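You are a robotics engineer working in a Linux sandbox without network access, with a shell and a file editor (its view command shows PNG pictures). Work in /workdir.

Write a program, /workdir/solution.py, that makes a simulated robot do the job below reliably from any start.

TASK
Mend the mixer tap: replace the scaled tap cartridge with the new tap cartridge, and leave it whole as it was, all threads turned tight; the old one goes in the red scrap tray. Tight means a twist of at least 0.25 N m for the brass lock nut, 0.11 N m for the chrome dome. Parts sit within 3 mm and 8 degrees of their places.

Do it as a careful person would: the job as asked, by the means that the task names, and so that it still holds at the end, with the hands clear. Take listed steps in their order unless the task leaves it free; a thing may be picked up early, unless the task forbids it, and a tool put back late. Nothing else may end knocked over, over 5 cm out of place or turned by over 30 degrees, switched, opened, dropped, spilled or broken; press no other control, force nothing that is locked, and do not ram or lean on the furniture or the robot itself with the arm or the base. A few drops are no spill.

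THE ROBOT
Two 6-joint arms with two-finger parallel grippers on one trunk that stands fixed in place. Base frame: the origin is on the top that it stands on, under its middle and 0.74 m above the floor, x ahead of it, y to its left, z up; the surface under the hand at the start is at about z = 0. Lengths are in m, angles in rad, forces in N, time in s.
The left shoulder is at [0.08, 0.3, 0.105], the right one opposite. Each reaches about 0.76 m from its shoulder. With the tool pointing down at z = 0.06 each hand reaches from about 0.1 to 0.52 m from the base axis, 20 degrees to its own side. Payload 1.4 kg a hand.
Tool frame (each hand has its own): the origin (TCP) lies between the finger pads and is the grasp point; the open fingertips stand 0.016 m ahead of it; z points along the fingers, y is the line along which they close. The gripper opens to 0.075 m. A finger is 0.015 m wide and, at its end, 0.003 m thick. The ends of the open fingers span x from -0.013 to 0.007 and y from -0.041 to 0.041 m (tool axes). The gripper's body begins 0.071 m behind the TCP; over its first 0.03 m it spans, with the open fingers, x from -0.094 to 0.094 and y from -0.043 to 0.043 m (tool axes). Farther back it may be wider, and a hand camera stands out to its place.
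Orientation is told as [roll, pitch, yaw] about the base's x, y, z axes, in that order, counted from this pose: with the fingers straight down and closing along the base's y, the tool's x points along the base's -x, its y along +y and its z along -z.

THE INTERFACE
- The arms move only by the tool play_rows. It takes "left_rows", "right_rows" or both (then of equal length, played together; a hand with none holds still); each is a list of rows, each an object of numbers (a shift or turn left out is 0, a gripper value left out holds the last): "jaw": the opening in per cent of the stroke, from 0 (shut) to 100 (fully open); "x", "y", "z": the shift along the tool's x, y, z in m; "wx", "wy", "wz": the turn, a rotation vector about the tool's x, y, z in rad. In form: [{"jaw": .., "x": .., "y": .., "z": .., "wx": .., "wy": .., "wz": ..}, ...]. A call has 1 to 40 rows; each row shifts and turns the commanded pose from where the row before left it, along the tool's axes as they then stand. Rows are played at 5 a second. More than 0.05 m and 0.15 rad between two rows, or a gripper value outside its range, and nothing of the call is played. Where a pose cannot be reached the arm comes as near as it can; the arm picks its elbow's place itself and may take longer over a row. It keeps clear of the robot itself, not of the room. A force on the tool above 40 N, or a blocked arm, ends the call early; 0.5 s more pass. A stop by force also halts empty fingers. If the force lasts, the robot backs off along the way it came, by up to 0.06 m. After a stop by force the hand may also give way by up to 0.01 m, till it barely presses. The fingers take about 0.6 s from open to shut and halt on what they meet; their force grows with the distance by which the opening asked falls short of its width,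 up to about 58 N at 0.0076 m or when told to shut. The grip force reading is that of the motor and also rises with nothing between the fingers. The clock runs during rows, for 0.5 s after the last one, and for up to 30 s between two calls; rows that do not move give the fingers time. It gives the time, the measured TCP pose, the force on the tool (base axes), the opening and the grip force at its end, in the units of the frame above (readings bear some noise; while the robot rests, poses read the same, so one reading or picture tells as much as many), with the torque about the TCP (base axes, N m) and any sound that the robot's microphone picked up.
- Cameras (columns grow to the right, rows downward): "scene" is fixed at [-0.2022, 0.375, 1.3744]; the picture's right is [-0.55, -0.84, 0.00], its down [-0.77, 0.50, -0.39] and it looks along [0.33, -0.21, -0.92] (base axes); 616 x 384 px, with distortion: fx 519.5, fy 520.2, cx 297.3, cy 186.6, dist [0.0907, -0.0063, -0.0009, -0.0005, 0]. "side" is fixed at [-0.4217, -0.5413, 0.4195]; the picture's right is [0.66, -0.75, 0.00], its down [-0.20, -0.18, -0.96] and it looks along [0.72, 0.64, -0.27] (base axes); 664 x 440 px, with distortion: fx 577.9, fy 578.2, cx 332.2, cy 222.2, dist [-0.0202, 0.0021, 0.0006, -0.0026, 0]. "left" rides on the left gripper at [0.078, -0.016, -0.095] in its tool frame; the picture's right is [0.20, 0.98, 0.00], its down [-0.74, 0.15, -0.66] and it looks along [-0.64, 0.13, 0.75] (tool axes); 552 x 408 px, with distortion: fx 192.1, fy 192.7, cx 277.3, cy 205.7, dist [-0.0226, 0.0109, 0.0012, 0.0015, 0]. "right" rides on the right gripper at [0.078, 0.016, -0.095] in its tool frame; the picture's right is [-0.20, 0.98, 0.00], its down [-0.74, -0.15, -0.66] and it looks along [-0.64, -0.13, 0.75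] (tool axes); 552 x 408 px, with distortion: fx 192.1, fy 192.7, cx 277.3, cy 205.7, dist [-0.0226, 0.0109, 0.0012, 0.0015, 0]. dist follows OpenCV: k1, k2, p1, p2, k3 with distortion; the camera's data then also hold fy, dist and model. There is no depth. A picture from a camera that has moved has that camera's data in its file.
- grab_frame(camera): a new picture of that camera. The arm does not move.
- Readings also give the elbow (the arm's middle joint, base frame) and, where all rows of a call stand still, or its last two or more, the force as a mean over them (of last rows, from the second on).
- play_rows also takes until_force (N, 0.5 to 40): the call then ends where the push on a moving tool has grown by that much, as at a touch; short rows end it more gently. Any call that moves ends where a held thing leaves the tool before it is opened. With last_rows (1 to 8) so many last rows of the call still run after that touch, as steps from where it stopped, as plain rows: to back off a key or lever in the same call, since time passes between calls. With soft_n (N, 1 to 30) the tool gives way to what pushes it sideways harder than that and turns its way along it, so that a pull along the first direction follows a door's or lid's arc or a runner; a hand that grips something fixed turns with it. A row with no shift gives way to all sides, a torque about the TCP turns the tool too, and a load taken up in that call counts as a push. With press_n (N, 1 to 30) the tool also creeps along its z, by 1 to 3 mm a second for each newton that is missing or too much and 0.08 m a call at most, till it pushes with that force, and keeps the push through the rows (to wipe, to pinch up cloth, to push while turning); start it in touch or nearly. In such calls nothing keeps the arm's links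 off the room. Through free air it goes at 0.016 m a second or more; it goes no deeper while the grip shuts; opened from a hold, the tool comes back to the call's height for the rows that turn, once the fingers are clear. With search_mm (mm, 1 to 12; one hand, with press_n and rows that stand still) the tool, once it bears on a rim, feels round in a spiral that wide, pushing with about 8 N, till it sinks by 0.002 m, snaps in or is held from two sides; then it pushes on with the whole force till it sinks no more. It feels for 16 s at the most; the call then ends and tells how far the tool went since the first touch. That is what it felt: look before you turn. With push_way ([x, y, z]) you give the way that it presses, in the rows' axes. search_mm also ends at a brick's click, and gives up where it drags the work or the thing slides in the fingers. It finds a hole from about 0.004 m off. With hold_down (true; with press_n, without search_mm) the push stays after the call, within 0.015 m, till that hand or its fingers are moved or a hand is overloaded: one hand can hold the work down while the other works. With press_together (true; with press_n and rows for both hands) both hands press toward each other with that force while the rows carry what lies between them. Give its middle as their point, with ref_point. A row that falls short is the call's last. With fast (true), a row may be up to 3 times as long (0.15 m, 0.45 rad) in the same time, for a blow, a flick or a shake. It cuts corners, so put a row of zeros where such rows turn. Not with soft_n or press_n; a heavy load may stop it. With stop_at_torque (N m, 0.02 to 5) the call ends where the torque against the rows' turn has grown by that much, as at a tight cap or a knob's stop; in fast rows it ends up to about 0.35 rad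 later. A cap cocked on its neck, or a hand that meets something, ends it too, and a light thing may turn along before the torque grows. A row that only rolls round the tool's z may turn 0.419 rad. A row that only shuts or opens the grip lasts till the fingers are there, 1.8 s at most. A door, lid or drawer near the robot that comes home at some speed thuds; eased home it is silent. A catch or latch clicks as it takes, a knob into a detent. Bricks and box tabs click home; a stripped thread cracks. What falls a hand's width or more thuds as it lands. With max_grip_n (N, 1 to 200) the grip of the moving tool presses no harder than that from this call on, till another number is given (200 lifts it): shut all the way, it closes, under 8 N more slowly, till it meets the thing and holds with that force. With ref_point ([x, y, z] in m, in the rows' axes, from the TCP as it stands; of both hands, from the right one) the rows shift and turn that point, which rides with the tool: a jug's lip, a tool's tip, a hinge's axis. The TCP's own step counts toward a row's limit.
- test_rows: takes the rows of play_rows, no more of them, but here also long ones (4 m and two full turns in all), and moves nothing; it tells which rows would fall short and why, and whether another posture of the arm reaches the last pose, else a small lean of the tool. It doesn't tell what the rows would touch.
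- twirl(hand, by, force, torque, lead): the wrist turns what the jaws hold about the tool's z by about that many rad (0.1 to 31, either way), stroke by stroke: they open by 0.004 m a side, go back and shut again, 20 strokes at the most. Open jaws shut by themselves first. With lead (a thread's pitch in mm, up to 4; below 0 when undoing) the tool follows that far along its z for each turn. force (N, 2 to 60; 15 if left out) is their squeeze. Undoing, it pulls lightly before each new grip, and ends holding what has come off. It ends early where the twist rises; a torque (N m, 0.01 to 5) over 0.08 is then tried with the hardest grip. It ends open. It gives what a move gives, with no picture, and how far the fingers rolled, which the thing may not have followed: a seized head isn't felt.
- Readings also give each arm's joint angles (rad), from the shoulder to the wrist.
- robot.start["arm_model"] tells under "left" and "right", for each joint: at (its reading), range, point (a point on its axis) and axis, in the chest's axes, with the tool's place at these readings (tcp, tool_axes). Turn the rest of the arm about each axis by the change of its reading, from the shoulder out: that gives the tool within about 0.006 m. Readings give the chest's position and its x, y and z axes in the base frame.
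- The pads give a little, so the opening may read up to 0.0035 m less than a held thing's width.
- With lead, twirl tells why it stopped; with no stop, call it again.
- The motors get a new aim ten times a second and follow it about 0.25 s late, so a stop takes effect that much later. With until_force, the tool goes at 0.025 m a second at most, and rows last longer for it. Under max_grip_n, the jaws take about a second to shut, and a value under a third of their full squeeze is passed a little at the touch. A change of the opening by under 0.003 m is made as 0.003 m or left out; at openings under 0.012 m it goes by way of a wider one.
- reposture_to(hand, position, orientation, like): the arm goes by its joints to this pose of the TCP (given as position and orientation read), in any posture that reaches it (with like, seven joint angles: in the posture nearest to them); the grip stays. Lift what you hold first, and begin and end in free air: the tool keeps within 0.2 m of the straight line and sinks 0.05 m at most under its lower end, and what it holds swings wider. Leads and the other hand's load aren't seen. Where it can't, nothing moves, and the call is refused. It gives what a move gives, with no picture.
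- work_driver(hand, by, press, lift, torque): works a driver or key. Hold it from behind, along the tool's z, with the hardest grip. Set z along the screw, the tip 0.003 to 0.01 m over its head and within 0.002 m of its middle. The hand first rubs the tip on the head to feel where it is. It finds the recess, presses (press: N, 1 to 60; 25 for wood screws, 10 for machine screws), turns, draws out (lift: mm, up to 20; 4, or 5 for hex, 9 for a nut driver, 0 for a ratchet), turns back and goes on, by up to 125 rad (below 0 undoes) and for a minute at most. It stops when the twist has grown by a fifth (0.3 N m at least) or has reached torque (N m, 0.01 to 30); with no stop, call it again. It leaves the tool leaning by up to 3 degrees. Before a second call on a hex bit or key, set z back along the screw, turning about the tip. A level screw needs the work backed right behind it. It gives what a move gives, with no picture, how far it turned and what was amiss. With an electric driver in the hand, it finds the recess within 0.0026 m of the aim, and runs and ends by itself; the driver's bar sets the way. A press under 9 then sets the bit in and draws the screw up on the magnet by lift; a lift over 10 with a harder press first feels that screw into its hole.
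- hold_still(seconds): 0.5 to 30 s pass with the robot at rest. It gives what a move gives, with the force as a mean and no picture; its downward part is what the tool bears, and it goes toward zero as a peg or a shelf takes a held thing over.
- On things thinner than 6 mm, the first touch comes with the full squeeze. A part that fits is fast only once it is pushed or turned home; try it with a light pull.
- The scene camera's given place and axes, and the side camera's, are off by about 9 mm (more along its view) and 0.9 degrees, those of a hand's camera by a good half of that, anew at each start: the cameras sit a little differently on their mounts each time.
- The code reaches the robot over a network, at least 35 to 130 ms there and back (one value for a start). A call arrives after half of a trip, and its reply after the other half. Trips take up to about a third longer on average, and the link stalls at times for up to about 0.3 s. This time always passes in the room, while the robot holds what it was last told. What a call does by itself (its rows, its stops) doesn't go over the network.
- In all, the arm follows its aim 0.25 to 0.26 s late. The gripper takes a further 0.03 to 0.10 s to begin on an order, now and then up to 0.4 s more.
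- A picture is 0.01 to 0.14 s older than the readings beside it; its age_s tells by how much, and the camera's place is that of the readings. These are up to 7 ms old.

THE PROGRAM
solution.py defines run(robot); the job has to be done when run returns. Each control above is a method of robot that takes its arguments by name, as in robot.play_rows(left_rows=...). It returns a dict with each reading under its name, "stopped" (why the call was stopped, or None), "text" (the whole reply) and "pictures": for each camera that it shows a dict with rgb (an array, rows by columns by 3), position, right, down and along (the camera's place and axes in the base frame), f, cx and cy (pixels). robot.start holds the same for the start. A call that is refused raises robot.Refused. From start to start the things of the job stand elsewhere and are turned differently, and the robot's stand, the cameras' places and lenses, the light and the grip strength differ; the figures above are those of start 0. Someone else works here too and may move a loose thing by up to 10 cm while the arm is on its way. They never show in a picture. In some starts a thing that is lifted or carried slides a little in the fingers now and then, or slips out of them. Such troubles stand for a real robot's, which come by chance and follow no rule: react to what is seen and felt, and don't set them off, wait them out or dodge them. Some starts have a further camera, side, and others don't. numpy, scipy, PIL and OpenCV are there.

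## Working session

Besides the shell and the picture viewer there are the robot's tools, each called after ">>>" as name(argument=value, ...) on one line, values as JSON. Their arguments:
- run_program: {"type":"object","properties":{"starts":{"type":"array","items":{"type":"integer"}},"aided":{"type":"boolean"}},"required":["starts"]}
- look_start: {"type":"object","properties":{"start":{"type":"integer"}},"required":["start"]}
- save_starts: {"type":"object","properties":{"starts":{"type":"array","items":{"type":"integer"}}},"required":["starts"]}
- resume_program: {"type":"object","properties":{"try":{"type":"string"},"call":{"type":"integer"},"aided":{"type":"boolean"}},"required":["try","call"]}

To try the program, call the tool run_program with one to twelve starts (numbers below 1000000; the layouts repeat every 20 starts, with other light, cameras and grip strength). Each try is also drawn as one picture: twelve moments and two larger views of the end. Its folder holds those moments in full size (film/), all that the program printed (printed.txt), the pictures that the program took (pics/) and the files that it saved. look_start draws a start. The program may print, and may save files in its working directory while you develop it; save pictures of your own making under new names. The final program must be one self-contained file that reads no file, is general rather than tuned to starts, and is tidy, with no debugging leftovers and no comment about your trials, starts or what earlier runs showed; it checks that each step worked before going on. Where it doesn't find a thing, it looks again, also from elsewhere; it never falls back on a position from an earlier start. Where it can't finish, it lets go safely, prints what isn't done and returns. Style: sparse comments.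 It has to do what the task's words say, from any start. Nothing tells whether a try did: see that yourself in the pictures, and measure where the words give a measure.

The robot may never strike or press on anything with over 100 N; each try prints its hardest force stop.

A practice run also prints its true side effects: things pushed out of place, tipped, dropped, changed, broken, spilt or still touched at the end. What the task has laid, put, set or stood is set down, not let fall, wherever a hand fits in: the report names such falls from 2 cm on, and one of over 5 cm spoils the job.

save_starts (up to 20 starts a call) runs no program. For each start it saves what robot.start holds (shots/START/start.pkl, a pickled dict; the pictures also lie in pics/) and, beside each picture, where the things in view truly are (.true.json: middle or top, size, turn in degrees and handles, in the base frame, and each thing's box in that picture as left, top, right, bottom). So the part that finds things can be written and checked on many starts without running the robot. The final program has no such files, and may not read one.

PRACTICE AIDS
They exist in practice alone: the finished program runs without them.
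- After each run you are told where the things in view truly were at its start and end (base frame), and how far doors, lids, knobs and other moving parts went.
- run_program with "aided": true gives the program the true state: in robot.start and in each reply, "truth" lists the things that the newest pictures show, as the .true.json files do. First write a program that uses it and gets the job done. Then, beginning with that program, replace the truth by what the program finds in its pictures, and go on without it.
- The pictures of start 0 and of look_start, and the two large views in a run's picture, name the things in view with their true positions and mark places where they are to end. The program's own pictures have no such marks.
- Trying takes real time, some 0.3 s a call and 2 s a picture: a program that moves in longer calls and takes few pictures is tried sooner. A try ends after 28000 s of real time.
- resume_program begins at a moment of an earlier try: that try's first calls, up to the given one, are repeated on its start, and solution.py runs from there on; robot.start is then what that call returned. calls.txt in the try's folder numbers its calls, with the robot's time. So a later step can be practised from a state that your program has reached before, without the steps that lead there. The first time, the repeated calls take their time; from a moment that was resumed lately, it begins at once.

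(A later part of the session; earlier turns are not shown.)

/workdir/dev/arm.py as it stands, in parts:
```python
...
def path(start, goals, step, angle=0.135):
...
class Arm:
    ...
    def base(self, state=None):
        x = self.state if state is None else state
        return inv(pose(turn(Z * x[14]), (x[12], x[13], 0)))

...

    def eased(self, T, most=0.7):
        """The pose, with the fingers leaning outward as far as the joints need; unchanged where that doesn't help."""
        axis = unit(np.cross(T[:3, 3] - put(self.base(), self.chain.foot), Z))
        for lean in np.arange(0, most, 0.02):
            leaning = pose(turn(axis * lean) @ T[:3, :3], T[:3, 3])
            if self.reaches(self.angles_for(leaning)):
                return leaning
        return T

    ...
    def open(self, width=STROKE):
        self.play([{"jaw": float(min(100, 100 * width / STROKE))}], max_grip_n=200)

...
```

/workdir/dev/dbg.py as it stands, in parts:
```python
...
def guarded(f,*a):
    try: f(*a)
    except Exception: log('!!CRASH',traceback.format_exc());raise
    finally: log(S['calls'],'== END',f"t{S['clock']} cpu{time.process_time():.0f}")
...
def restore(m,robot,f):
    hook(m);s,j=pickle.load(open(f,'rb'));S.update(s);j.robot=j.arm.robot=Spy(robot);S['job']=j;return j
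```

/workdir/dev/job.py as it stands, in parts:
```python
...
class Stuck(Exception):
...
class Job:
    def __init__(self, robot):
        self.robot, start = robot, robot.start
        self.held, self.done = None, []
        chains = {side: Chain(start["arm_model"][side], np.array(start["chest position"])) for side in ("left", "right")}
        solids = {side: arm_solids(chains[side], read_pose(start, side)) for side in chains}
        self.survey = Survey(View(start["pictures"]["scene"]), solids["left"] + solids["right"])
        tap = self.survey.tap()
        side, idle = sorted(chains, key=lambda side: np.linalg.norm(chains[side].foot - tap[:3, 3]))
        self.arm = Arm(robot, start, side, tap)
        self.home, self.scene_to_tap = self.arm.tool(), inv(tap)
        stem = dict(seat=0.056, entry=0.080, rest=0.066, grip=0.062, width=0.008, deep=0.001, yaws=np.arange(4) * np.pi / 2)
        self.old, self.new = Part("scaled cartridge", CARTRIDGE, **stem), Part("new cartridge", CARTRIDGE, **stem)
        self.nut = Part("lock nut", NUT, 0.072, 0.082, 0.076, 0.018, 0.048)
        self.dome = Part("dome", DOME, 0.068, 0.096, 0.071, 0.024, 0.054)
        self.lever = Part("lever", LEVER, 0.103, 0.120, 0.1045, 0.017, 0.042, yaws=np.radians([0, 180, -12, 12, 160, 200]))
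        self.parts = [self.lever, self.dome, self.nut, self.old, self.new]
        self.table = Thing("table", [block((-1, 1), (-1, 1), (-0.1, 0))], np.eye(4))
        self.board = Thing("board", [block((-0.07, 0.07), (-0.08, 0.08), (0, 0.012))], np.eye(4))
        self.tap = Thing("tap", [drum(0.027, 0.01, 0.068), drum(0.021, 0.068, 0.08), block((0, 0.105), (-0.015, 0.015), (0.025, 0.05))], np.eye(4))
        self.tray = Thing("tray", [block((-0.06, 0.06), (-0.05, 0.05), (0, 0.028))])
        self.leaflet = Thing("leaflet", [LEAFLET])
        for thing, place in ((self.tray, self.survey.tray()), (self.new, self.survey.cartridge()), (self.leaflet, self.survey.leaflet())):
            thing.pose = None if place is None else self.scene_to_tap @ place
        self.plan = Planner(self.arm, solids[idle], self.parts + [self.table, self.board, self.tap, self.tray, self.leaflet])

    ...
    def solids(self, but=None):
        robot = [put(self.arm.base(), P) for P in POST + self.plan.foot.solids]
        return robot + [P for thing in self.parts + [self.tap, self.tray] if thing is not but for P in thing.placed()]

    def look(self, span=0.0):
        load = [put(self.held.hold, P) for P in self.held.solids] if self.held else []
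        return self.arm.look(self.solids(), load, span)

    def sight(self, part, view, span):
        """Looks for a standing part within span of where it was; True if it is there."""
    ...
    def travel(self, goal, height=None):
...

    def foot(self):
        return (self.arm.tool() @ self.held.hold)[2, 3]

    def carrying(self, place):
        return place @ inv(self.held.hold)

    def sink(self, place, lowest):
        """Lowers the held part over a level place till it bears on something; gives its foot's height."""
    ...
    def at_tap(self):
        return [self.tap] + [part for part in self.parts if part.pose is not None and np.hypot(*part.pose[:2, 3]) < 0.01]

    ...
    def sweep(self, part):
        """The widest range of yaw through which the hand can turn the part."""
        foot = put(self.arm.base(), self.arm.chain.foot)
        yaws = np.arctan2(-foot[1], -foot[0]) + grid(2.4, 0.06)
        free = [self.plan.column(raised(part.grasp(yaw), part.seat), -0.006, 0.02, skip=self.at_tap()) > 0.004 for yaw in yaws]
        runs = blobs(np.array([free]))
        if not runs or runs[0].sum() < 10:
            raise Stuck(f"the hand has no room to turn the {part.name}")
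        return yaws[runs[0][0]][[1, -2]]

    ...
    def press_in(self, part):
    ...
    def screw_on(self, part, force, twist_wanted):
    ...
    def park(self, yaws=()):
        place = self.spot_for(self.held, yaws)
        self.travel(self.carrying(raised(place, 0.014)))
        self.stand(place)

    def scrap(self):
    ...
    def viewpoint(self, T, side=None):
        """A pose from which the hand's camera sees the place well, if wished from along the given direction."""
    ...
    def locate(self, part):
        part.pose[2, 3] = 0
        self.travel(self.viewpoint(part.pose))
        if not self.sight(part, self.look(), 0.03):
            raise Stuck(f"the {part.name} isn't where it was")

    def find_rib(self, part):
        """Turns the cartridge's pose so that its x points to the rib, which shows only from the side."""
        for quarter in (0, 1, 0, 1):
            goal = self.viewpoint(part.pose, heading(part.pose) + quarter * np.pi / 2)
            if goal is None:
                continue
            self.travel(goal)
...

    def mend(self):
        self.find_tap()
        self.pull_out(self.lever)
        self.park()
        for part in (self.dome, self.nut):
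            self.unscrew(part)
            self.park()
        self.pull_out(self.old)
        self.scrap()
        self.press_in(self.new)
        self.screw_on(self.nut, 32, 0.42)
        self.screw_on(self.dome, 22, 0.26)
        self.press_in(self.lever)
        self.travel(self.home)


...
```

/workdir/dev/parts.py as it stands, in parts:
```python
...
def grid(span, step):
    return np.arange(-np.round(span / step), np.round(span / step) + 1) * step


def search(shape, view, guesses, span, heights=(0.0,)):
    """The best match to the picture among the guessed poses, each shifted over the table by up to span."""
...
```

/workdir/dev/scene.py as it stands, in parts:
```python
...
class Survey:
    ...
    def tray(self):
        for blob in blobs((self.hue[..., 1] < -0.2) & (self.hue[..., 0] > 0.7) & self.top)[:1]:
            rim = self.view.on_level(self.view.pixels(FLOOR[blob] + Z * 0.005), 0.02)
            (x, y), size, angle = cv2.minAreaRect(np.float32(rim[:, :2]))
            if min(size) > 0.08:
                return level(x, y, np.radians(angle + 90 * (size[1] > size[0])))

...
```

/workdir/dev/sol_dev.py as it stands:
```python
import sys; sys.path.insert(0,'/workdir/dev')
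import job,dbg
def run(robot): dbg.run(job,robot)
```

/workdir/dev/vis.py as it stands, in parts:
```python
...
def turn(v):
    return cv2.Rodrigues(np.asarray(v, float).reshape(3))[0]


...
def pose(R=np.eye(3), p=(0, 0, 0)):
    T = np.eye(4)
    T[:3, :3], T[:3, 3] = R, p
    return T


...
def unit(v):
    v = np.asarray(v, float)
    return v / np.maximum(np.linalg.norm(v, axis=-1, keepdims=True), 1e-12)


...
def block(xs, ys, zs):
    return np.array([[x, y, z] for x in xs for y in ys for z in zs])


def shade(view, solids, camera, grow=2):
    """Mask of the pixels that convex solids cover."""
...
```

```bash
cd /workdir; dev/lg 028 . 150 | head -48; echo ...; dev/lg 028 '==|->|!' 190 | tail -n +7;  dev/lg 028 . 150 | tail -14
```

```text
0 == mend t0 cpu2
0 == find_tap t0 cpu2
2 find_tap/travel t5.2 p[-1.2 -1.9 174.5] tilt[0.6 0.1] yaw29.8 off [1.2 1.9 0.5] F [1.6 1.3 1.9] Mz -0.02 w 0.0751
3 mend/find_tap LOOK 189 p[-6.5 -9.8 175.1] tilt[-2 0.5] yaw29.7 shift [-5.3 -7.9 0.6]
5 find_tap/travel t8.1 p[0.5 0.1 174.3] tilt[0.4 0.2] yaw-14.4 off [-0.5 -0.1 0.7] F [1.5 0.5 0.8] Mz 0.01 w 0.0751
6 mend/find_tap LOOK 191 p[-0.6 1.1 174.5] tilt[0.3 0.1] yaw-13.8 shift [-1.1 0.9 0.2]
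8 find_tap/travel t10.8 p[0.8 -0.8 174.7] tilt[0.1 -0.3] yaw-60.4 off [-0.8 0.8 0.3] F [1.7 1.5 0.6] Mz 0 w 0.0751
9 mend/find_tap LOOK 164 p[0.6 -1 175] tilt[0 -0.3] yaw-60.4 shift [-0.2 -0.3 0.3]
9 == pull_out lever t10.8 cpu3
11 come_down/travel t13.5 p[-2.9 2.5 159.6] tilt[0.2 0.5] yaw-12.2 off [-0 -1.9 -1.6] F [-0.8 -0.8 -0.2] Mz 0 w 0.0751
12 come_down/centre LOOK 190 p[-1.9 1.1 159.5] tilt[0.2 0.4] yaw-12.6 shift [1 -1.4 -0.2]
13 pull_out/come_down t15.1 p[-2.2 0.7 120.6] tilt[0.1 -0.1] yaw-11.8 off [-0.7 -0.1 -0.6] F [0.6 0.6 1.2] Mz -0.01 w 0.0751
14 come_down/centre LOOK 184 p[-1.6 1 120] tilt[0.1 -0.1] yaw-11.7 shift [0.6 0.3 -0.5]
15 centre/settle t16 p[-3.4 0.7 118.8] tilt[-0.2 -0.1] yaw-12 off [0.4 -0.1 1.2] F [1.4 -0.7 0.4] Mz 0.04 w 0.0751
16 centre/settle t16.7 p[-2.9 0.9 119.3] tilt[-0.1 0.1] yaw-12 off [0 -0.3 0.7] F [-0.9 -1.5 -0.8] Mz -0.01 w 0.0751
17 come_down/centre LOOK 184 p[-3 0.9 119.2] tilt[-0.1 0] yaw-12 shift [-0 -0 -0.1]
18 take/grip t18.9 p[-2.8 -0 119.5] tilt[-0.1 -0] yaw-12 off [-0.1 0.6 0.5] F [-1 0.4 0] Mz 0.04 w 0.0407
19 !!TEXT heard: pop
19 mend/pull_out t20 p[-2.4 -0.2 129] tilt[-0.4 -0.1] yaw-12 off [-0.5 0.8 3] F [-0.5 -0.1 -2.6] Mz -0.01 w 0.0407
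20 mend/pull_out t21 p[-3.1 0.6 136.5] tilt[-0.3 -0.1] yaw-11.8 off [0.2 0 2.5] F [0.2 -0.8 -1.7] Mz 0.03 w 0.0407
21 pull_out/lift_off t22 p[-2.5 0.2 143.2] tilt[-0.3 -0.1] yaw-11.9 off [-0.2 0.4 2.3] F [-1.7 -0.1 -1.9] Mz -0.01 w 0.0407
21 == park t22 cpu3
21 -> spot_for lever p[27.7 -126.2 0] tilt[0 0] yaw-90
23 park/travel t27.3 p[27.4 -123.6 30.8] tilt[-0.4 0.2] yaw-102.1 off [0.9 0.1 -0.3] F [1.1 -0.2 -0.1] Mz -0.01 w 0.0407
24 park/stand LOOK 98 p[29.8 -122.4 31.8] tilt[0 0.5] yaw-101.9 shift [2.4 1.2 1]
24 -> check_hold lever hold p[-3.9 -0.3 16.9] tilt[0.6 -0] yaw-12.4 at p[28.7 -126 14.9] tilt[0.1 0.1] yaw-89.6 true[28.8 -124.6 15] tilt0 yaw-90
25 stand/sink t28.5 p[29.3 -122.7 22.2] tilt[0.2 0.6] yaw-102.1 off [-0.5 0 0.6] F [0 0.4 -0.3] Mz 0.02 w 0.0407
26 stand/sink t29.7 p[28.7 -122.6 16.2] tilt[0.1 0.6] yaw-102.2 off [-0 -0.1 -3] F [-2 0.4 5.2] Mz -0.05 w 0.0407
27 stand/sink t30.7 p[28.7 -122.4 15.8] tilt[0.1 0.8] yaw-102.2 off [0.1 -0.3 -8.6] F [-3 -1.5 9.7] Mz -0.05 w 0.0407
27 -> sink lever -0.0011
28 park/stand t31.5 p[28.5 -122.5 16.9] tilt[0.2 0.8] yaw-102.5 off [0.2 -0.2 -2.1] F [-0.8 0.1 -2] Mz 0.03 w 0.0407
29 let_go/open t32.4 p[28.7 -122.3 17.3] tilt[0.2 0.8] yaw-102.5 off [0 -0.4 -2.5] F [1.2 -0.4 -1.1] Mz 0.01 w 0.0747
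30 stand/withdraw t33.6 p[29.1 -122.4 56.3] tilt[0.3 1] yaw-102.7 off [-0.4 0.1 -1.3] F [-0.3 0.4 -0.9] Mz 0.01 w 0.0747
30 == unscrew dome t33.6 cpu3
30 -> sweep dome [-91.51 149.1323]
32 come_down/travel t38 p[0.2 2.3 148.6] tilt[0.5 0.1] yaw-91.6 off [-0.1 0.7 -0.6] F [0.3 -1.8 -0.8] Mz 0.01 w 0.0747
33 come_down/centre LOOK 169 p[-0.2 0.9 147.8] tilt[0.1 -0.2] yaw-91.9 shift [-0.3 -1.4 -0.8]
34 centre/settle t39 p[-0.1 4.7 148] tilt[-0.3 -0] yaw-91.1 off [0.1 -1.7 0] F [-1 -1.8 -2.2] Mz 0.04 w 0.0747
35 centre/settle t39.8 p[1.4 3.6 148.8] tilt[0.4 0.3] yaw-91.4 off [-1.3 -0.6 -0.8] F [0.6 0.3 0.8] Mz -0.03 w 0.0747
36 centre/settle t40.5 p[-1.1 2.1 147.8] tilt[-0 -0.1] yaw-91.5 off [1.2 0.9 0.2] F [0.1 -0.7 0.6] Mz 0 w 0.0747
37 centre/settle t41.4 p[0.5 2.9 147] tilt[-0.3 -0.1] yaw-91.8 off [-0.4 0.1 1] F [-0.4 -0.1 0.2] Mz -0.03 w 0.0747
38 come_down/centre LOOK 166 p[0.1 3.6 147.2] tilt[-0.3 -0.2] yaw-91.6 shift [-0.4 0.7 0.3]
39 unscrew/come_down t43.3 p[-0.8 4 92.8] tilt[-0 0.1] yaw-90.9 off [0.9 -1 -0.8] F [1.1 0.5 0.5] Mz -0.05 w 0.0747
40 come_down/centre LOOK 139 p[0.2 3.8 92.4] tilt[0.2 0.1] yaw-90.8 shift [1 -0.2 -0.4]
41 centre/settle t44.2 p[-0.3 3.6 90.5] tilt[-0.1 0] yaw-91.3 off [0.4 -0.6 1.5] F [-0.1 0.4 1] Mz 0.02 w 0.0747
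42 centre/settle t45 p[-0 2.6 91.9] tilt[0.1 -0] yaw-91.7 off [0.1 0.4 0.1] F [-0.1 0.1 -0.5] Mz 0.03 w 0.0747
43 come_down/centre LOOK 137 p[-0.7 2.6 91.3] tilt[-0.1 0.1] yaw-91.8 shift [-0.7 0.1 -0.6]
44 centre/settle t46 p[0.6 3.3 92.6] tilt[0.1 -0.1] yaw-91.6 off [-0.5 -0.3 -0.6] F [-0.9 -0.6 -0.4] Mz -0.02 w 0.0747
...
24 -> check_hold lever hold p[-3.9 -0.3 16.9] tilt[0.6 -0] yaw-12.4 at p[28.7 -126 14.9] tilt[0.1 0.1] yaw-89.6 true[28.8 -124.6 15] tilt0 yaw-90
27 -> sink lever -0.0011
30 == unscrew dome t33.6 cpu3
30 -> sweep dome [-91.51 149.1323]
77 == park t118.9 cpu5
77 -> spot_for dome p[0.6 132.8 0] tilt[0 0] yaw-150
80 -> check_hold dome hold p[-2.6 0.1 23.2] tilt[0.4 0.3] yaw-91.6 at p[0.3 135.7 15.3] tilt[0.2 -0.5] yaw-149.9 true[1.8 135.4 13] tilt1 yaw-151
83 -> sink dome 0.0015
86 == unscrew lock nut t129.6 cpu5
86 -> sweep lock nut [-91.9179 148.7244]
146 == park t246 cpu7
146 -> spot_for lock nut p[128.6 -70.2 0] tilt[0 0] yaw60
150 -> check_hold lock nut hold p[-5.8 -0.1 18.7] tilt[0.4 0] yaw-91.7 at p[131.8 -67.9 13.9] tilt[-0.8 -0.1] yaw60.1 true[130.6 -67.6 14] tilt1 yaw-59
153 -> sink lock nut -0.0016
156 == pull_out scaled t264.1 cpu7
170 == END t277.9 cpu8
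158 come_down/travel t267 p[-0.8 -0.1 149.9] tilt[-0.3 0.1] yaw0 off [-0.2 0.1 -1.9] F [1.7 0.6 1.5] Mz 0 w 0.0751
159 come_down/centre LOOK 213 p[-2 -0.7 149.5] tilt[-0.4 -0.1] yaw-0.4 shift [-1.2 -0.6 -0.4]
160 pull_out/come_down t268.6 p[-1.6 0.2 117.9] tilt[-0.1 -0.3] yaw0.2 off [0.6 -0.2 0.1] F [0.8 0.5 0.9] Mz 0.02 w 0.0751
161 come_down/centre LOOK 198 p[-1.4 0.1 117.6] tilt[-0.2 -0.4] yaw0.2 shift [0.2 -0.1 -0.3]
162 take/grip t271.1 p[-1.1 -0.2 116.6] tilt[0.1 -0.2] yaw0.5 off [0.1 0.2 1.4] F [0.4 -0.6 1.2] Mz 0.01 w 0.0223
163 take/open t272.3 p[-1.2 -0.3 116.7] tilt[0.1 -0.2] yaw0.5 off [0.2 0.3 1.3] F [0.9 0.2 0.4] Mz 0.03 w 0.0747
164 pull_out/centre LOOK 196 p[-1.1 -0.1 116.7] tilt[0.2 -0.3] yaw0.7 shift [0.1 0.2 0]
165 take/grip t273.8 p[-1.1 -0.2 116.7] tilt[0.2 -0.3] yaw0.7 off [0.1 0.2 1.3] F [1.4 -0.6 -0.1] Mz 0 w 0.0223
166 take/open t275 p[-1.1 -0.2 116.7] tilt[0.2 -0.3] yaw0.7 off [0.1 0.2 1.3] F [0.4 0 -0.4] Mz 0.03 w 0.0751
167 pull_out/centre LOOK 197 p[-1.1 -0.1 116.7] tilt[0.2 -0.3] yaw0.7 shift [-0 0.1 0]
168 take/grip t276.5 p[-1.1 -0 116.7] tilt[0.2 -0.3] yaw0.7 off [0.1 0 1.3] F [0.6 -0.7 0.8] Mz -0.03 w 0.0223
169 take/open t277.9 p[-1.1 -0.1 116.7] tilt[0.2 -0.3] yaw0.7 off [0.1 0.1 1.3] F [-0.2 0.1 -0.1] Mz 0 w 0.0747
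170 pull_out/centre LOOK 198 p[-1.1 -0.1 116.7] tilt[0.2 -0.3] yaw0.7 shift [-0 -0 -0]
170 == END t277.9 cpu8
```

```bash
cd /workdir; python3 - <<'E'
s=open('dev/arm.py').read()
s=s.replace("with the fingers leaning outward as far","with the fingers leaning outward or inward as far").replace("for lean in np.arange(0, most, 0.02):","for lean in sorted(np.arange(-0.2, most, 0.02).round(2), key=abs):")
s=s.replace('''        axis = unit(np.cross(T[:3, 3] - put(self.base(), self.chain.foot), Z))
        for lean in''','''        for lean in''').replace("turn(axis * lean) @ T","turn(self.lean_axis(T) * lean) @ T")
s=s.replace('''    def eased(self''','''    def foot(self):
        return put(self.base(), self.chain.foot)

    def lean_axis(self, T):
        return unit((T[:3, 3] - self.foot())[[1, 0, 2]] * [1, -1, 0])

    def eased(self''')
open('dev/arm.py','w').write(s)
s=open('dev/job.py').read()
s=s.replace("grip=0.062","grip=0.0655").replace("put(self.arm.base(), self.arm.chain.foot)","self.arm.foot()")
s=s.replace("""            axis = unit(np.cross(self.tray.pose[:3, 3] - self.arm.foot(), Z))
""","""            axis = self.arm.lean_axis(self.tray.pose)
""")
i=s.index("    def mend(self):")
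s=s[:i]+'''    def take_off(self, part):
        if part in self.at_tap():
            (self.unscrew if part in (self.dome, self.nut) else self.pull_out)(part)
        if part is self.old:
            self.scrap()
        elif self.held:
            self.park()

    def mend(self):
        steps = [("find the tap", self.find_tap)]
        steps += [(f"take off the {part.name}", lambda part=part: self.take_off(part)) for part in self.parts[:4]]
        steps += [("put in the new cartridge", lambda: self.press_in(self.new)),
                  ("tighten the lock nut", lambda: self.screw_on(self.nut, 32, 0.42)),
                  ("tighten the dome", lambda: self.screw_on(self.dome, 22, 0.26)),
                  ("press the lever on", lambda: self.press_in(self.lever)),
                  ("move the hand clear", lambda: self.travel(self.home))]
        while self.done < len(steps):
            steps[self.done][1]()
            self.done += 1


def run(robot):
    job = Job(robot)
    try:
        job.mend()
    except (Stuck, Slipped) as trouble:
        print("Not done:", repr(trouble))
'''
s=s.replace("self.held, self.done = None, []","self.held, self.done = None, 0")
open('dev/job.py','w').write(s)
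E
cat > dev/res <<'E'
#!/bin/bash
# usage: res run_start call 'python code using j'
f=$(ls /workdir/runs/$1*/job_$(printf %04d $2)_*.pk | head -1)
cat > /workdir/solution.py <<X
import sys; sys.path.insert(0,'/workdir/dev')
import job,dbg
from job import *
from dbg import log
def run(robot):
    j=dbg.restore(job,robot,'$f')
    def go():
        ${3:-j.mend()}
    dbg.guarded(go)
X
echo $f
E
chmod +x dev/res
dev/res 028 156 'j.done=4;j.old.grip=j.new.grip=0.0655;j.mend()'
```

```text
/workdir/runs/028_start8/job_0156_pull_out.pk
```

>>> resume_program(try="028_start8", call=156, aided=true)

```text
start 8: the program crashed; ended at 298 s after 28 calls; force stops 0; side effects: none; picture: runs/029_start8/film.png
truly, at the start (base frame, m): new tap cartridge middle [0.145, -0.155, 0.032], turned 96.0 degrees; chrome dome middle [0.267, -0.173, 0.085], turned 95.0 degrees; tap lever middle [0.296, -0.171, 0.117], turned 95.0 degrees; red scrap tray top [0.152, 0.123, 0.004], turned -117.0 degrees; red scrap tray middle [0.152, 0.123, 0.014], turned 63.0 degrees
truly, at the end (base frame, m): new tap cartridge middle [0.126, -0.093, 0.032], turned 97.0 degrees; brass lock nut middle [0.4, -0.232, 0.012], turned 35.0 degrees; chrome dome middle [0.256, -0.04, 0.017], turned -56.0 degrees; tap lever middle [0.307, -0.323, 0.014], turned 4.0 degrees; scaled tap cartridge middle [0.158, 0.12, 0.036], turned 78.0 degrees; red scrap tray top [0.152, 0.123, 0.004], turned -117.0 degrees; red scrap tray middle [0.152, 0.123, 0.014], turned 63.0 degrees; leaflet middle [-0.137, -0.354, 0.133], turned 95.0 degrees
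Traceback (most recent call last):
  File "solution.py", line 9, in run
    dbg.guarded(go)
    ~~~~~~~~~~~^^^^
  File "/workdir/dev/dbg.py", line 73, in guarded
    try: f(*a)
         ~^^^^
  File "solution.py", line 8, in go
    j.done=4;j.old.grip=j.new.grip=0.0655;j.mend()
                                          ~~~~~~^^
  File "/workdir/dev/dbg.py", line 61, in w
    r=f(s,*a,**k)
  File "/workdir/dev/job.py", line 463, in mend
    steps[self.done][1]()
    ~~~~~~~~~~~~~~~~~~~^^
  File "/workdir/dev/job.py", line 457, in <lambda>
    steps += [("put in the new cartridge", lambda: self.press_in(self.new)),
                                                   ~~~~~~~~~~~~~^^^^^^^^^^
  File "/workdir/dev/dbg.py", line 61, in w
    r=f(s,*a,**k)
  File "/workdir/dev/job.py", line 279, in press_in
    self.fetch(part, self.tap_yaws(part, part.yaws))
    ~~~~~~~~~~^^^^^^^^^^^^^^^^^^^^^^^^^^^^^^^^^^^^^^
  File "/workdir/dev/dbg.py", line 61, in w
    r=f(s,*a,**k)
  File "/workdir/dev/job.py", line 431, in fetch
    self.locate(part)
    ~~~~~~~~~~~^^^^^^
  File "/workdir/dev/job.py", line 384, in locate
    raise Stuck(f"the {part.name} isn't where it was")
job.Stuck: the new cartridge isn't where it was
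```

```bash
cd /workdir; dev/lg 029 '==|->|!' 190; dev/lg 029 . 150 | tail -8
```

```text
156 == mend t264.1 cpu1
156 == pull_out scaled t264.1 cpu1
172 == scrap t279.7 cpu1
175 -> check_hold scaled hold p[-2.7 -0 65.9] tilt[-0.3 -0.1] yaw0.4 at p[-89.6 299.4 34.9] tilt[0.4 0.7] yaw-16 true[-85.7 298.9 33] tilt2 yaw-17
178 -> sink scaled 0.0055
181 == press_in new t291.9 cpu1
181 == fetch new t291.9 cpu1
184 !!MOVED new tap [0.145 -0.155 0.032] [0.126 -0.093 0.032] 96 97 0
184 -> sight new False p[-115.8 26.3 0] tilt[0 0] yaw-4.7 true[-135 91.9 0] tilt0 yaw2
!!CRASH Traceback (most recent call last):
184 == END t298 cpu2
    r=f(s,*a,**k)
  File "/workdir/dev/job.py" line 431 in fetch
    self.locate(part)
    ~~~~~~~~~~~^^^^^^
  File "/workdir/dev/job.py" line 384 in locate
    raise Stuck(f"the {part.name} isn't where it was")
job.Stuck: the new isn't where it was
184 == END t298 cpu2
```

```bash
cd /workdir; python3 - <<'E'
s=open('dev/job.py').read()
s=s.replace('''        part.pose[2, 3] = 0
        self.travel(self.viewpoint(part.pose))
        if not self.sight(part, self.look(), 0.03):
            raise Stuck(f"the {part.name} isn't where it was")
''','''        part.pose[2, 3] = 0
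        for _ in range(3):
            self.travel(self.viewpoint(part.pose))
            view = self.look()
            if self.sight(part, view, 0.025):
                return
            view.hidden = np.maximum(view.hidden, shade(view, self.solids(part), view.pose))
            tiles = [pose(p=p) @ part.pose for p in block(grid(0.1, 0.05), grid(0.1, 0.05), [0])]
            part.pose = search(part.shape, view, tiles, 0.026)[1]
        raise Stuck(f"the {part.name} isn't where it was")
''')
open('dev/job.py','w').write(s)
E
ls runs/029*/ | head -20; cp dev/sol_dev.py solution.py
```

```text
calls.txt
film
film.png
job_0156_mend.pk
job_0156_pull_out.pk
job_0172_scrap.pk
job_0181_fetch.pk
job_0181_press_in.pk
log.txt
my_0159.pkl
my_0161.pkl
my_0167.pkl
my_0175.pkl
my_0184.pkl
pics
printed.txt
solution.py
```

>>> run_program(starts=[8,0,3,16], aided=true)

```text
start 8: the program ran to its end; ended at 220 s after 128 calls; force stops 0; side effects: none; picture: runs/030_start8/film.png
truly, at the start (base frame, m): new tap cartridge middle [0.145, -0.155, 0.032], turned 96.0 degrees; chrome dome middle [0.267, -0.173, 0.085], turned 95.0 degrees; tap lever middle [0.296, -0.171, 0.117], turned 95.0 degrees; red scrap tray top [0.152, 0.123, 0.004], turned -117.0 degrees; red scrap tray middle [0.152, 0.123, 0.014], turned 63.0 degrees
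truly, at the end (base frame, m): new tap cartridge middle [0.145, -0.155, 0.032], turned 96.0 degrees; brass lock nut middle [0.264, -0.173, 0.092], turned -141.0 degrees; chrome dome middle [0.258, -0.041, 0.017], turned 65.0 degrees; tap lever middle [0.306, -0.323, 0.014], turned 4.0 degrees; scaled tap cartridge middle [0.268, -0.173, 0.088], turned 94.0 degrees; red scrap tray top [0.152, 0.123, 0.004], turned -117.0 degrees; red scrap tray middle [0.152, 0.123, 0.014], turned 63.0 degrees; leaflet middle [-0.137, -0.354, 0.133], turned 95.0 degrees
Not done: Slipped(<job.Part object at 0x7f39473ae210>)

start 0: the program ran to its end; ended at 695 s after 557 calls; force stops 0; side effects: none; picture: runs/030_start0/film.png
truly, at the start (base frame, m): new tap cartridge middle [0.077, -0.149, 0.032], turned -18.0 degrees; chrome dome middle [0.186, 0.114, 0.085], turned -101.0 degrees; tap lever middle [0.158, 0.119, 0.117], turned -101.0 degrees; red scrap tray top [0.218, -0.092, 0.004], turned 112.0 degrees; leaflet middle [0.456, 0.233, 0.133], turned -112.0 degrees; red scrap tray middle [0.218, -0.092, 0.014], turned -68.0 degrees
truly, at the end (base frame, m): new tap cartridge middle [0.184, 0.115, 0.088], turned -104.0 degrees; chrome dome middle [0.186, 0.114, 0.085], turned -82.0 degrees; tap lever middle [0.158, 0.12, 0.117], turned -102.0 degrees; scaled tap cartridge middle [0.215, -0.092, 0.036], turned -68.0 degrees; red scrap tray top [0.218, -0.092, 0.004], turned 112.0 degrees; leaflet middle [0.456, 0.233, 0.133], turned -112.0 degrees; red scrap tray middle [0.218, -0.092, 0.014], turned -68.0 degrees

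start 3: the program ran to its end; ended at 248 s after 146 calls; force stops 0; side effects: none; picture: runs/030_start3/film.png
truly, at the start (base frame, m): new tap cartridge middle [0.074, 0.13, 0.032], turned 8.0 degrees; chrome dome middle [0.138, -0.005, 0.085], turned 59.0 degrees; tap lever middle [0.162, -0.02, 0.117], turned 59.0 degrees; red scrap tray top [0.287, 0.112, 0.004], turned -135.0 degrees; red scrap tray middle [0.287, 0.112, 0.014], turned 45.0 degrees
truly, at the end (base frame, m): new tap cartridge middle [0.074, 0.13, 0.032], turned 8.0 degrees; brass lock nut middle [0.138, -0.005, 0.088], turned 156.0 degrees; chrome dome middle [0.038, -0.108, 0.017], turned -71.0 degrees; tap lever middle [0.185, -0.187, 0.014], turned 1.0 degrees; scaled tap cartridge middle [0.139, -0.006, 0.088], turned 59.0 degrees; red scrap tray top [0.287, 0.112, 0.004], turned -135.0 degrees; red scrap tray middle [0.287, 0.112, 0.014], turned 45.0 degrees; leaflet middle [-0.272, -0.047, 0.133], turned 71.0 degrees
Not done: Slipped(<job.Part object at 0x7f5c1c85a210>)

start 16: the program ran to its end; ended at 25 s after 18 calls; force stops 0; side effects: ut tap lever is still touched; picture: runs/030_start16/film.png
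truly, at the start (base frame, m): new tap cartridge middle [0.074, 0.144, 0.032], turned -130.0 degrees; chrome dome middle [0.033, -0.111, 0.085], turned 59.0 degrees; tap lever middle [0.058, -0.126, 0.117], turned 59.0 degrees; red scrap tray top [0.243, 0.03, 0.004], turned -91.0 degrees; red scrap tray middle [0.243, 0.03, 0.014], turned 89.0 degrees
truly, at the end (base frame, m): new tap cartridge middle [0.074, 0.144, 0.032], turned -130.0 degrees; chrome dome middle [0.033, -0.111, 0.085], turned 59.0 degrees; tap lever middle [0.058, -0.127, 0.14], turned 58.0 degrees; scaled tap cartridge middle [0.034, -0.112, 0.088], turned 59.0 degrees; red scrap tray top [0.243, 0.03, 0.004], turned -91.0 degrees; red scrap tray middle [0.243, 0.03, 0.014], turned 89.0 degrees; leaflet middle [-0.319, -0.095, 0.133], turned 55.0 degrees
Not done: Stuck('the arm finds no free way')
```

```bash
cd /workdir; dev/lg 030_start8 . 160 | tail -12; echo; dev/lg 030_start3 . 160 | tail -12; echo; dev/lg 030_start16 . 220 | tail -8; dev/lg 030_start0 '==|->|!' 170 | grep -v 'sight.*True' | cut -c1-170 | tail -42
```

```text
119 let_go/open t198.8 p[2.6 -1.6 95.2] tilt[-0.1 0.1] yaw148.1 off [-0 0.1 0.8] F [0.5 0.6 1.3] Mz -0.01 w 0.0644
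120 unscrew/regrip t206 p[0.1 2.2 93.9] tilt[0.2 0.2] yaw-92 off [0 0.8 0.1] F [0.7 -0.3 0.9] Mz 0.02 w 0.0644
121 regrip/centre LOOK 135 p[0.3 2.2 93.9] tilt[0.3 0.2] yaw-91.9 shift [0.2 0 -0]
122 take/grip t208.3 p[-0.1 2.2 94.4] tilt[0.3 0.3] yaw-92.3 off [0.2 0.8 -0.4] F [1.4 -1.5 0.6] Mz 0.01 w 0.0473
123 take_off/unscrew t215.5 p[2.9 -2.1 96.1] tilt[0.7 -0.5] yaw148.4 off [-0.4 0.5 -0.1] F [-0.4 0.8 -0.2] Mz 0.01 w 0.0473
124 unscrew/comes_off t216.5 p[1.8 -1.9 108.6] tilt[0.2 -0.3] yaw148.5 off [0.8 0.3 0.4] F [-0.3 -0.1 -1.8] Mz -0.01 w 0.0473
125 unscrew/lift_off t218.1 p[0.4 -0.9 145.6] tilt[-0 -0.6] yaw148.4 off [1.5 -0.3 1.8] F [-1.1 -1.3 -1.3] Mz 0 w 0.0481
125 == park t218.1 cpu8
125 -> spot_for lock nut p[128.6 -70.2 0] tilt[0 0] yaw90
127 !!TEXT stopped in row 1: the held thing left the tool
128 park/travel t219.6 p[0.7 -0.3 147.6] tilt[-0.1 -0.4] yaw148.4 off [0 0 0] F [-0.5 -1.2 -0.8] Mz -0.01 w 0
128 == END t219.6 cpu8

137 centre/settle t233 p[-3.1 -0.4 93.2] tilt[0 0] yaw-12.7 off [0.2 1.1 0.8] F [1.6 1.6 -0.1] Mz 0.02 w 0.0644
138 centre/settle t233.8 p[-3.3 0.3 94.7] tilt[0 0.1] yaw-12.5 off [0.4 0.4 -0.7] F [-0.5 -1.9 -1.7] Mz -0.02 w 0.0644
139 regrip/centre LOOK 161 p[-3.4 0.6 95] tilt[0 0.2] yaw-12.4 shift [-0.1 0.4 0.3]
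140 take/grip t236 p[-3.4 0.9 93.8] tilt[0.2 -0.2] yaw-12.2 off [0.4 -0.3 0.1] F [-1.2 -1.2 -0.3] Mz -0.02 w 0.0469
141 take_off/unscrew t243 p[3.2 3.4 95.8] tilt[0.4 0.2] yaw-135.4 off [-1 -1.3 0.2] F [0.3 1.3 -0.2] Mz -0.05 w 0.0468
142 unscrew/comes_off t244 p[2.8 2.7 108.6] tilt[0.4 -0.4] yaw-135.3 off [-0.6 -0.6 0.4] F [0.2 -0.8 -1] Mz 0.01 w 0.0468
143 unscrew/lift_off t245.6 p[2.1 3.2 147.6] tilt[0.4 -0.4] yaw-135.2 off [0.2 -0.7 -0.7] F [-0.1 -2.7 -1.2] Mz 0.01 w 0.0474
143 == park t245.6 cpu9
143 -> spot_for lock nut p[140.4 36.1 0] tilt[0 0] yaw60
145 !!TEXT stopped in row 1: the held thing left the tool
146 park/travel t247.7 p[3.2 3.4 150] tilt[0.4 -0.5] yaw-135.3 off [0 0 0] F [1.2 2.2 0.7] Mz -0.02 w 0
146 == END t247.7 cpu9

15 take/grip t22.1 p[-2.5 -0.4 120] tilt[0.1 -0] yaw11.4 off [-0.4 -0.3 0] F [-0.5 -0.2 0.3] Mz 0.03 w 0.0408
16 !!TEXT heard: pop
16 take_off/pull_out t23.3 p[-2.8 0.1 128.1] tilt[0.6 -0.4] yaw11.6 off [-0.2 -0.7 3.9] F [0.7 0.2 -2.7] Mz 0 w 0.0408
17 take_off/pull_out t24.4 p[-2.7 -0.9 134.4] tilt[0.6 -0.5] yaw11.6 off [-0.2 0.3 4.6] F [0.5 -0.4 -2.9] Mz 0.05 w 0.0408
18 pull_out/lift_off t25.4 p[-1.5 0 143.5] tilt[1.3 -1] yaw11.4 off [-1.1 -0.4 2.4] F [0.6 -1.7 -2.8] Mz -0.02 w 0.0408
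18 == park t25.4 cpu3
18 -> spot_for lever p[-132.1 -52.2 0] tilt[0 0] yaw150
18 == END t25.4 cpu8
137 == scrap t242.8 cpu9
140 -> check_hold scaled hold p[-1.6 -0.2 63.8] tilt[0.9 0.2] yaw-180 at p[-72.6 196 41] tilt[0.5 0.3] yaw33.4 true[-71 195.5 40] tilt0 yaw33
145 -> sink scaled 0.004
148 == press_in new t256.7 cpu9
148 == fetch new t256.7 cpu9
151 !!MOVED new tap [0.077 -0.149 0.032] [-0.007 -0.161 0.032] -18 -15 0
151 -> sight new False p[62.7 278.6 0] tilt[0 0] yaw-169 true[136.9 305.3 0] tilt0 yaw86
157 -> find_rib new True [1.083400011062622 0.10740000009536743] p[136.4 305.5 4.9] tilt[0 0] yaw94.2 true[136.9 305.3 0] tilt0 yaw86
185 -> check_hold new hold p[-1.4 0.7 69.4] tilt[0.1 -0.5] yaw87.5 at p[134.2 309.4 16] tilt[0.3 -1.4] yaw90.1 true[137.3 308.4 16] tilt1 yaw87
185 == offer new t286.6 cpu12
188 -> check_hold new hold p[-1.7 0.7 69.4] tilt[0.5 -0.5] yaw87.5 at p[-1 6.1 100.8] tilt[0.8 -1.7] yaw-0.5 true[0.5 5.6 99] tilt1 yaw-4
203 -> sink new 0.0666
209 == screw_on lock nut t309.7 cpu13
209 == fetch lock nut t309.7 cpu13
234 -> check_hold lock nut hold p[-1.8 -0.1 17] tilt[2.5 -0.1] yaw-164.8 at p[153.4 14.5 15.9] tilt[-3.3 -0.6] yaw-178.9 true[152.3 13.3 15] tilt1 yaw62
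234 -> sweep lock nut [14.9308 255.5731]
234 == offer lock nut t332.5 cpu15
238 -> check_hold lock nut hold p[-0.2 -0.1 15.4] tilt[1.6 -0.1] yaw-164.8 at p[-0.1 2 131.2] tilt[-0.1 -0.8] yaw60.2 true[0.6 2.2 129] tilt2 yaw-59
251 -> sink lock nut 0.0767
322 == screw_on dome t460.8 cpu16
322 == fetch dome t460.8 cpu17
351 -> check_hold dome hold p[-4.4 -0.1 23.1] tilt[0.9 -0.4] yaw0.3 at p[-138.8 77.5 20.6] tilt[0.3 -1] yaw87.2 true[-137.3 77.2 20] tilt0 yaw-149
351 -> sweep dome [14.8747 255.517]
351 == offer dome t484.8 cpu19
354 -> check_hold dome hold p[-4.4 -0.2 23] tilt[0.9 -0.4] yaw0.3 at p[0.8 -2.9 133.3] tilt[0.1 -0.3] yaw-105.6 true[1.7 -3.7 131] tilt1 yaw19
370 -> sink dome 0.073
421 == press_in lever t583.8 cpu21
421 == fetch lever t583.8 cpu21
438 -> check_hold lever hold p[-4.9 -0 18] tilt[2.5 0.2] yaw159.8 at p[51.6 174.1 9.7] tilt[2.3 0.9] yaw31 true[54.6 172.9 11] tilt1 yaw33
438 == offer lever t599.2 cpu22
441 -> check_hold lever hold p[-4.9 0.3 17.9] tilt[2.7 0.2] yaw159.9 at p[-5.5 -0.2 129.9] tilt[1 -0.7] yaw0.1 true[-1 -0.3 131] tilt1 yaw1
464 -> sink lever 0.1181
466 -> check_hold lever hold p[-4.8 0.5 17.8] tilt[2.7 0.2] yaw159.9 at p[-0.7 0 125.6] tilt[0.9 -0.8] yaw0.1 true[3.1 -0.5 127] tilt1 yaw1
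476 -> sink lever 0.1179
492 -> sink lever 0.1174
497 -> sink lever 0.1177
519 -> sink lever 0.1175
527 -> sink lever 0.1176
538 -> sink lever 0.1176
549 -> sink lever 0.1021
552 !!TEXT heard: snap
557 == END t694.7 cpu26
```

```bash
cd /workdir; dev/lg 028 . 150 | grep -A9 -B3 '^146 == park' ; echo; dev/lg 030_start0 . 150 | grep -A6 -B4 '== park' | tail -12; echo; dev/lg 013 '^3(6[4-9]|7[0-5]) ' 190; tail -5 runs/030_start8/calls.txt | cut -c1-420; ls runs/030_start8/film
```

```text
144 mend/unscrew t243.4 p[4.8 -3.2 96.2] tilt[0.3 -0.8] yaw148.3 off [-2.3 1.7 -0.2] F [1.1 1 2.4] Mz -0.01 w 0.0473
145 unscrew/comes_off t244.4 p[3.5 -1.5 109.6] tilt[-0.2 -0.3] yaw148.6 off [-1 -0 -0.6] F [0.2 0 -1.2] Mz -0.05 w 0.0473
146 unscrew/lift_off t246 p[5.1 -0.1 146.4] tilt[-0.3 -0.3] yaw148.8 off [-1.3 -2.1 0.9] F [-1.1 -1.6 -3] Mz 0 w 0.0473
146 == park t246 cpu7
146 -> spot_for lock nut p[128.6 -70.2 0] tilt[0 0] yaw60
149 park/travel t257.6 p[125.3 -67.1 31.9] tilt[0.2 0.1] yaw-32 off [-0.4 -0.8 0.4] F [1.1 -0.3 -0.4] Mz 0.04 w 0.0473
150 park/stand LOOK 51 p[126.7 -64.8 32.7] tilt[0.5 0.3] yaw-31.6 shift [1.5 2.3 0.7]
150 -> check_hold lock nut hold p[-5.8 -0.1 18.7] tilt[0.4 0] yaw-91.7 at p[131.8 -67.9 13.9] tilt[-0.8 -0.1] yaw60.1 true[130.6 -67.6 14] tilt1 yaw-5
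151 stand/sink t259 p[122.5 -66.7 23.9] tilt[-0.7 0.2] yaw-31.8 off [1.3 -0.4 -0.1] F [-0.1 0.8 0.1] Mz -0.02 w 0.0473
152 stand/sink t260.2 p[123.3 -67.1 17.7] tilt[-0.5 0.2] yaw-31.8 off [0.4 -0.1 -2.9] F [0 1 2.6] Mz -0.03 w 0.0473
153 stand/sink t261.2 p[123.5 -67 17.2] tilt[-0.5 0.2] yaw-31.8 off [0.2 -0.1 -8.5] F [1 0.6 7.1] Mz -0.03 w 0.0473
153 -> sink lock nut -0.0016
154 park/stand t261.9 p[123.5 -67.2 18.4] tilt[-0.5 0.2] yaw-31.8 off [0.2 0.1 -2.2] F [1.6 1.1 1.5] Mz 0 w 0.0473

--
113 take/grip t207.2 p[-2.5 -1.2 94.6] tilt[-0.3 -0.1] yaw14.1 off [-0.4 0.5 -0.6] F [-0.5 -0.9 0.3] Mz 0.04 w 0.0473
114 take_off/unscrew t214.5 p[1.4 3.2 95.5] tilt[0.5 0.3] yaw-105.4 off [-0.7 -0.3 0.5] F [0.7 -0.6 -0.6] Mz -0.02 w 0.0473
115 unscrew/comes_off t215.4 p[1.5 1.2 107.2] tilt[0.5 -0.2] yaw-105 off [-0.7 1.7 1.8] F [0 0.4 -1.1] Mz -0.03 w 0.0473
116 unscrew/lift_off t217.2 p[0.7 1 144.7] tilt[0.9 -0.4] yaw-105.1 off [-0.1 1.8 2.8] F [-0.6 1 -1.4] Mz 0.02 w 0.0473
116 == park t217.2 cpu8
116 -> spot_for lock nut p[149.6 16.3 0] tilt[0 0] yaw180
118 park/travel t222.8 p[153.8 15.1 33.8] tilt[-0.1 -0.1] yaw-165.9 off [-1.5 1.8 -1.2] F [-0.1 -0.5 0.2] Mz -0.01 w 0.0473
119 park/stand LOOK 30 p[152.4 15.2 32.5] tilt[-0.3 -0.1] yaw-165.6 shift [-1.3 0 -1.3]
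119 -> check_hold lock nut hold p[-2.7 -0.1 18.3] tilt[1.1 -0.1] yaw14.1 at p[149.6 14.6 14.2] tilt[1.4 0.4] yaw-179.7 true[149.9 14.9 14] tilt0 yaw63
120 stand/sink t224.2 p[150.5 15.9 22.2] tilt[1.2 -0] yaw-166.1 off [1.4 0.8 1.5] F [-0.2 -1.2 -0.3] Mz 0 w 0.0473
121 stand/sink t225.4 p[150.3 16.1 18] tilt[1.3 -0] yaw-166.2 off [1.6 0.7 -4.8] F [0.4 2.3 8.6] Mz 0.07 w 0.0473

364 r run/centre/settle t440.3 p[1.5 0.7 93.5] tilt[0.3 0.1] yaw21 lag [-2 0.9 0.4] F [0 0.6 0.8] M [0.01 -0.02 0.03] w 0.075 0
365 r run/centre/settle t441.3 p[-0.3 0.9 92.8] tilt[0.1 0.4] yaw21.1 lag [-1.7 -0.1 -0.4] F [1.6 1.8 0.2] M [-0.01 -0.03 -0.04] w 0.075 0
366 r <module>/run/grip t443.5 p[-0.8 -0.9 92.9] tilt[0.1 -0] yaw21.2 lag [-1.2 1.8 -0.4] F [0.3 -0.1 -0.2] M [0.01 -0.01 -0.02] w 0.0471 30.6
367 r <module>/run/shift t444.6 p[-2.8 -2.5 106.7] tilt[-0.7 -0.6] yaw21.2 lag [0.7 3.4 5.9] F [0.1 -0.3 -3.1] M [0.04 -0.03 0.02] w 0.0471 30.5
368 r _run_code/<module>/run LOOK 160 p[-2.1 -2 106.3] tilt[-0.5 -0.5] yaw21.3 shift [0.7 0.6 -0.3]
369 r <module>/run/shift t445.8 p[-1.2 -1.7 146.5] tilt[-0.5 -0.5] yaw21.1 lag [-0.3 3 5.7] F [-0.1 0.5 -2.3] M [0 -0.04 -0.02] w 0.0471 30.6
370 r _run_code/<module>/run LOOK 166 p[-2 -1.9 147.1] tilt[-0.6 -0.5] yaw21.2 shift [-0.7 -0.3 0.5]
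371 r <module>/run/follow t447.3 p[1 -1.4 150.7] tilt[-0.7 0.2] yaw0.8 lag [-1 1.4 4.3] F [0.7 2 -0.7] M [-0.03 -0.03 0.04] w 0.0471 30.6
372 r _run_code/<module>/run LOOK 172 p[0.6 -1 150.6] tilt[-0.8 0.1] yaw1.1 shift [-0.3 0.4 -0.1]
373 r run/setdown/follow t450.5 p[85.1 -60.4 149.7] tilt[-0.3 0.3] yaw0.6 lag [0 0 0] F [0.7 0.9 1.4] M [-0.01 0.02 -0.01] w 0 0 stopped in row 6: the held thing left the tool
374 r run/setdown/follow t452.5 p[131.3 -88.8 35.2] tilt[0.5 0.4] yaw0 lag [-1.3 -1.2 -5.2] F [-0.2 0.7 -0.6] M [-0.02 -0.01 -0.03] w 0 0
375 r <module>/run/setdown LOOK 30 p[130.5 -87.6 36] tilt[0.2 0.6] yaw-0.2 shift [-0.8 1.3 0.8]
124 216.5 s play_rows
125 218.1 s play_rows
126 218.2 s test_rows
127 218.8 s play_rows
128 219.6 s reposture_to
00_0s.png
01_11s.png
02_31s.png
03_42s.png
04_71s.png
05_93s.png
06_115s.png
07_130s.png
08_157s.png
09_177s.png
10_208s.png
11_220s.png
```

```bash
cd /workdir; for r in 028_start8 030_start8 030_start3 030_start0; do echo $r; dev/lg $r 'grip|unscrew|comes_off|lift_off' 400 | grep ' w 0.04[5-9]' | sed 's/^\([0-9]*\) .*w /\1:/' | tr '\n' ' '; echo; done
```

```text
028_start8
101:0.0472 102:0.0472 106:0.0473 107:0.0473 108:0.0473 109:0.0473 118:0.0468 119:0.0468 120:0.0468 121:0.0468 132:0.0473 133:0.0473 134:0.0473 135:0.0473 143:0.0473 144:0.0473 145:0.0473 146:0.0473 
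030_start8
92:0.0472 93:0.0473 101:0.0472 102:0.0472 103:0.0472 104:0.047 108:0.047 109:0.0468 110:0.0468 111:0.0468 115:0.0473 116:0.0473 117:0.0473 118:0.0473 122:0.0473 123:0.0473 124:0.0473 125:0.0481 
030_start3
92:0.0467 93:0.0467 100:0.0474 101:0.0474 102:0.0474 103:0.0474 117:0.0469 118:0.0468 119:0.0468 120:0.0468 130:0.0474 131:0.0474 132:0.0474 133:0.0474 140:0.0469 141:0.0468 142:0.0468 143:0.0474 
030_start0
85:0.047 86:0.0467 90:0.0473 91:0.0473 92:0.0473 93:0.0473 97:0.0473 98:0.0473 99:0.0473 100:0.0473 106:0.0467 107:0.0467 108:0.0467 109:0.0467 113:0.0473 114:0.0473 115:0.0473 116:0.0473 232:0.0473 264:0.047 279:0.0473 300:0.0476 313:0.0467 
```

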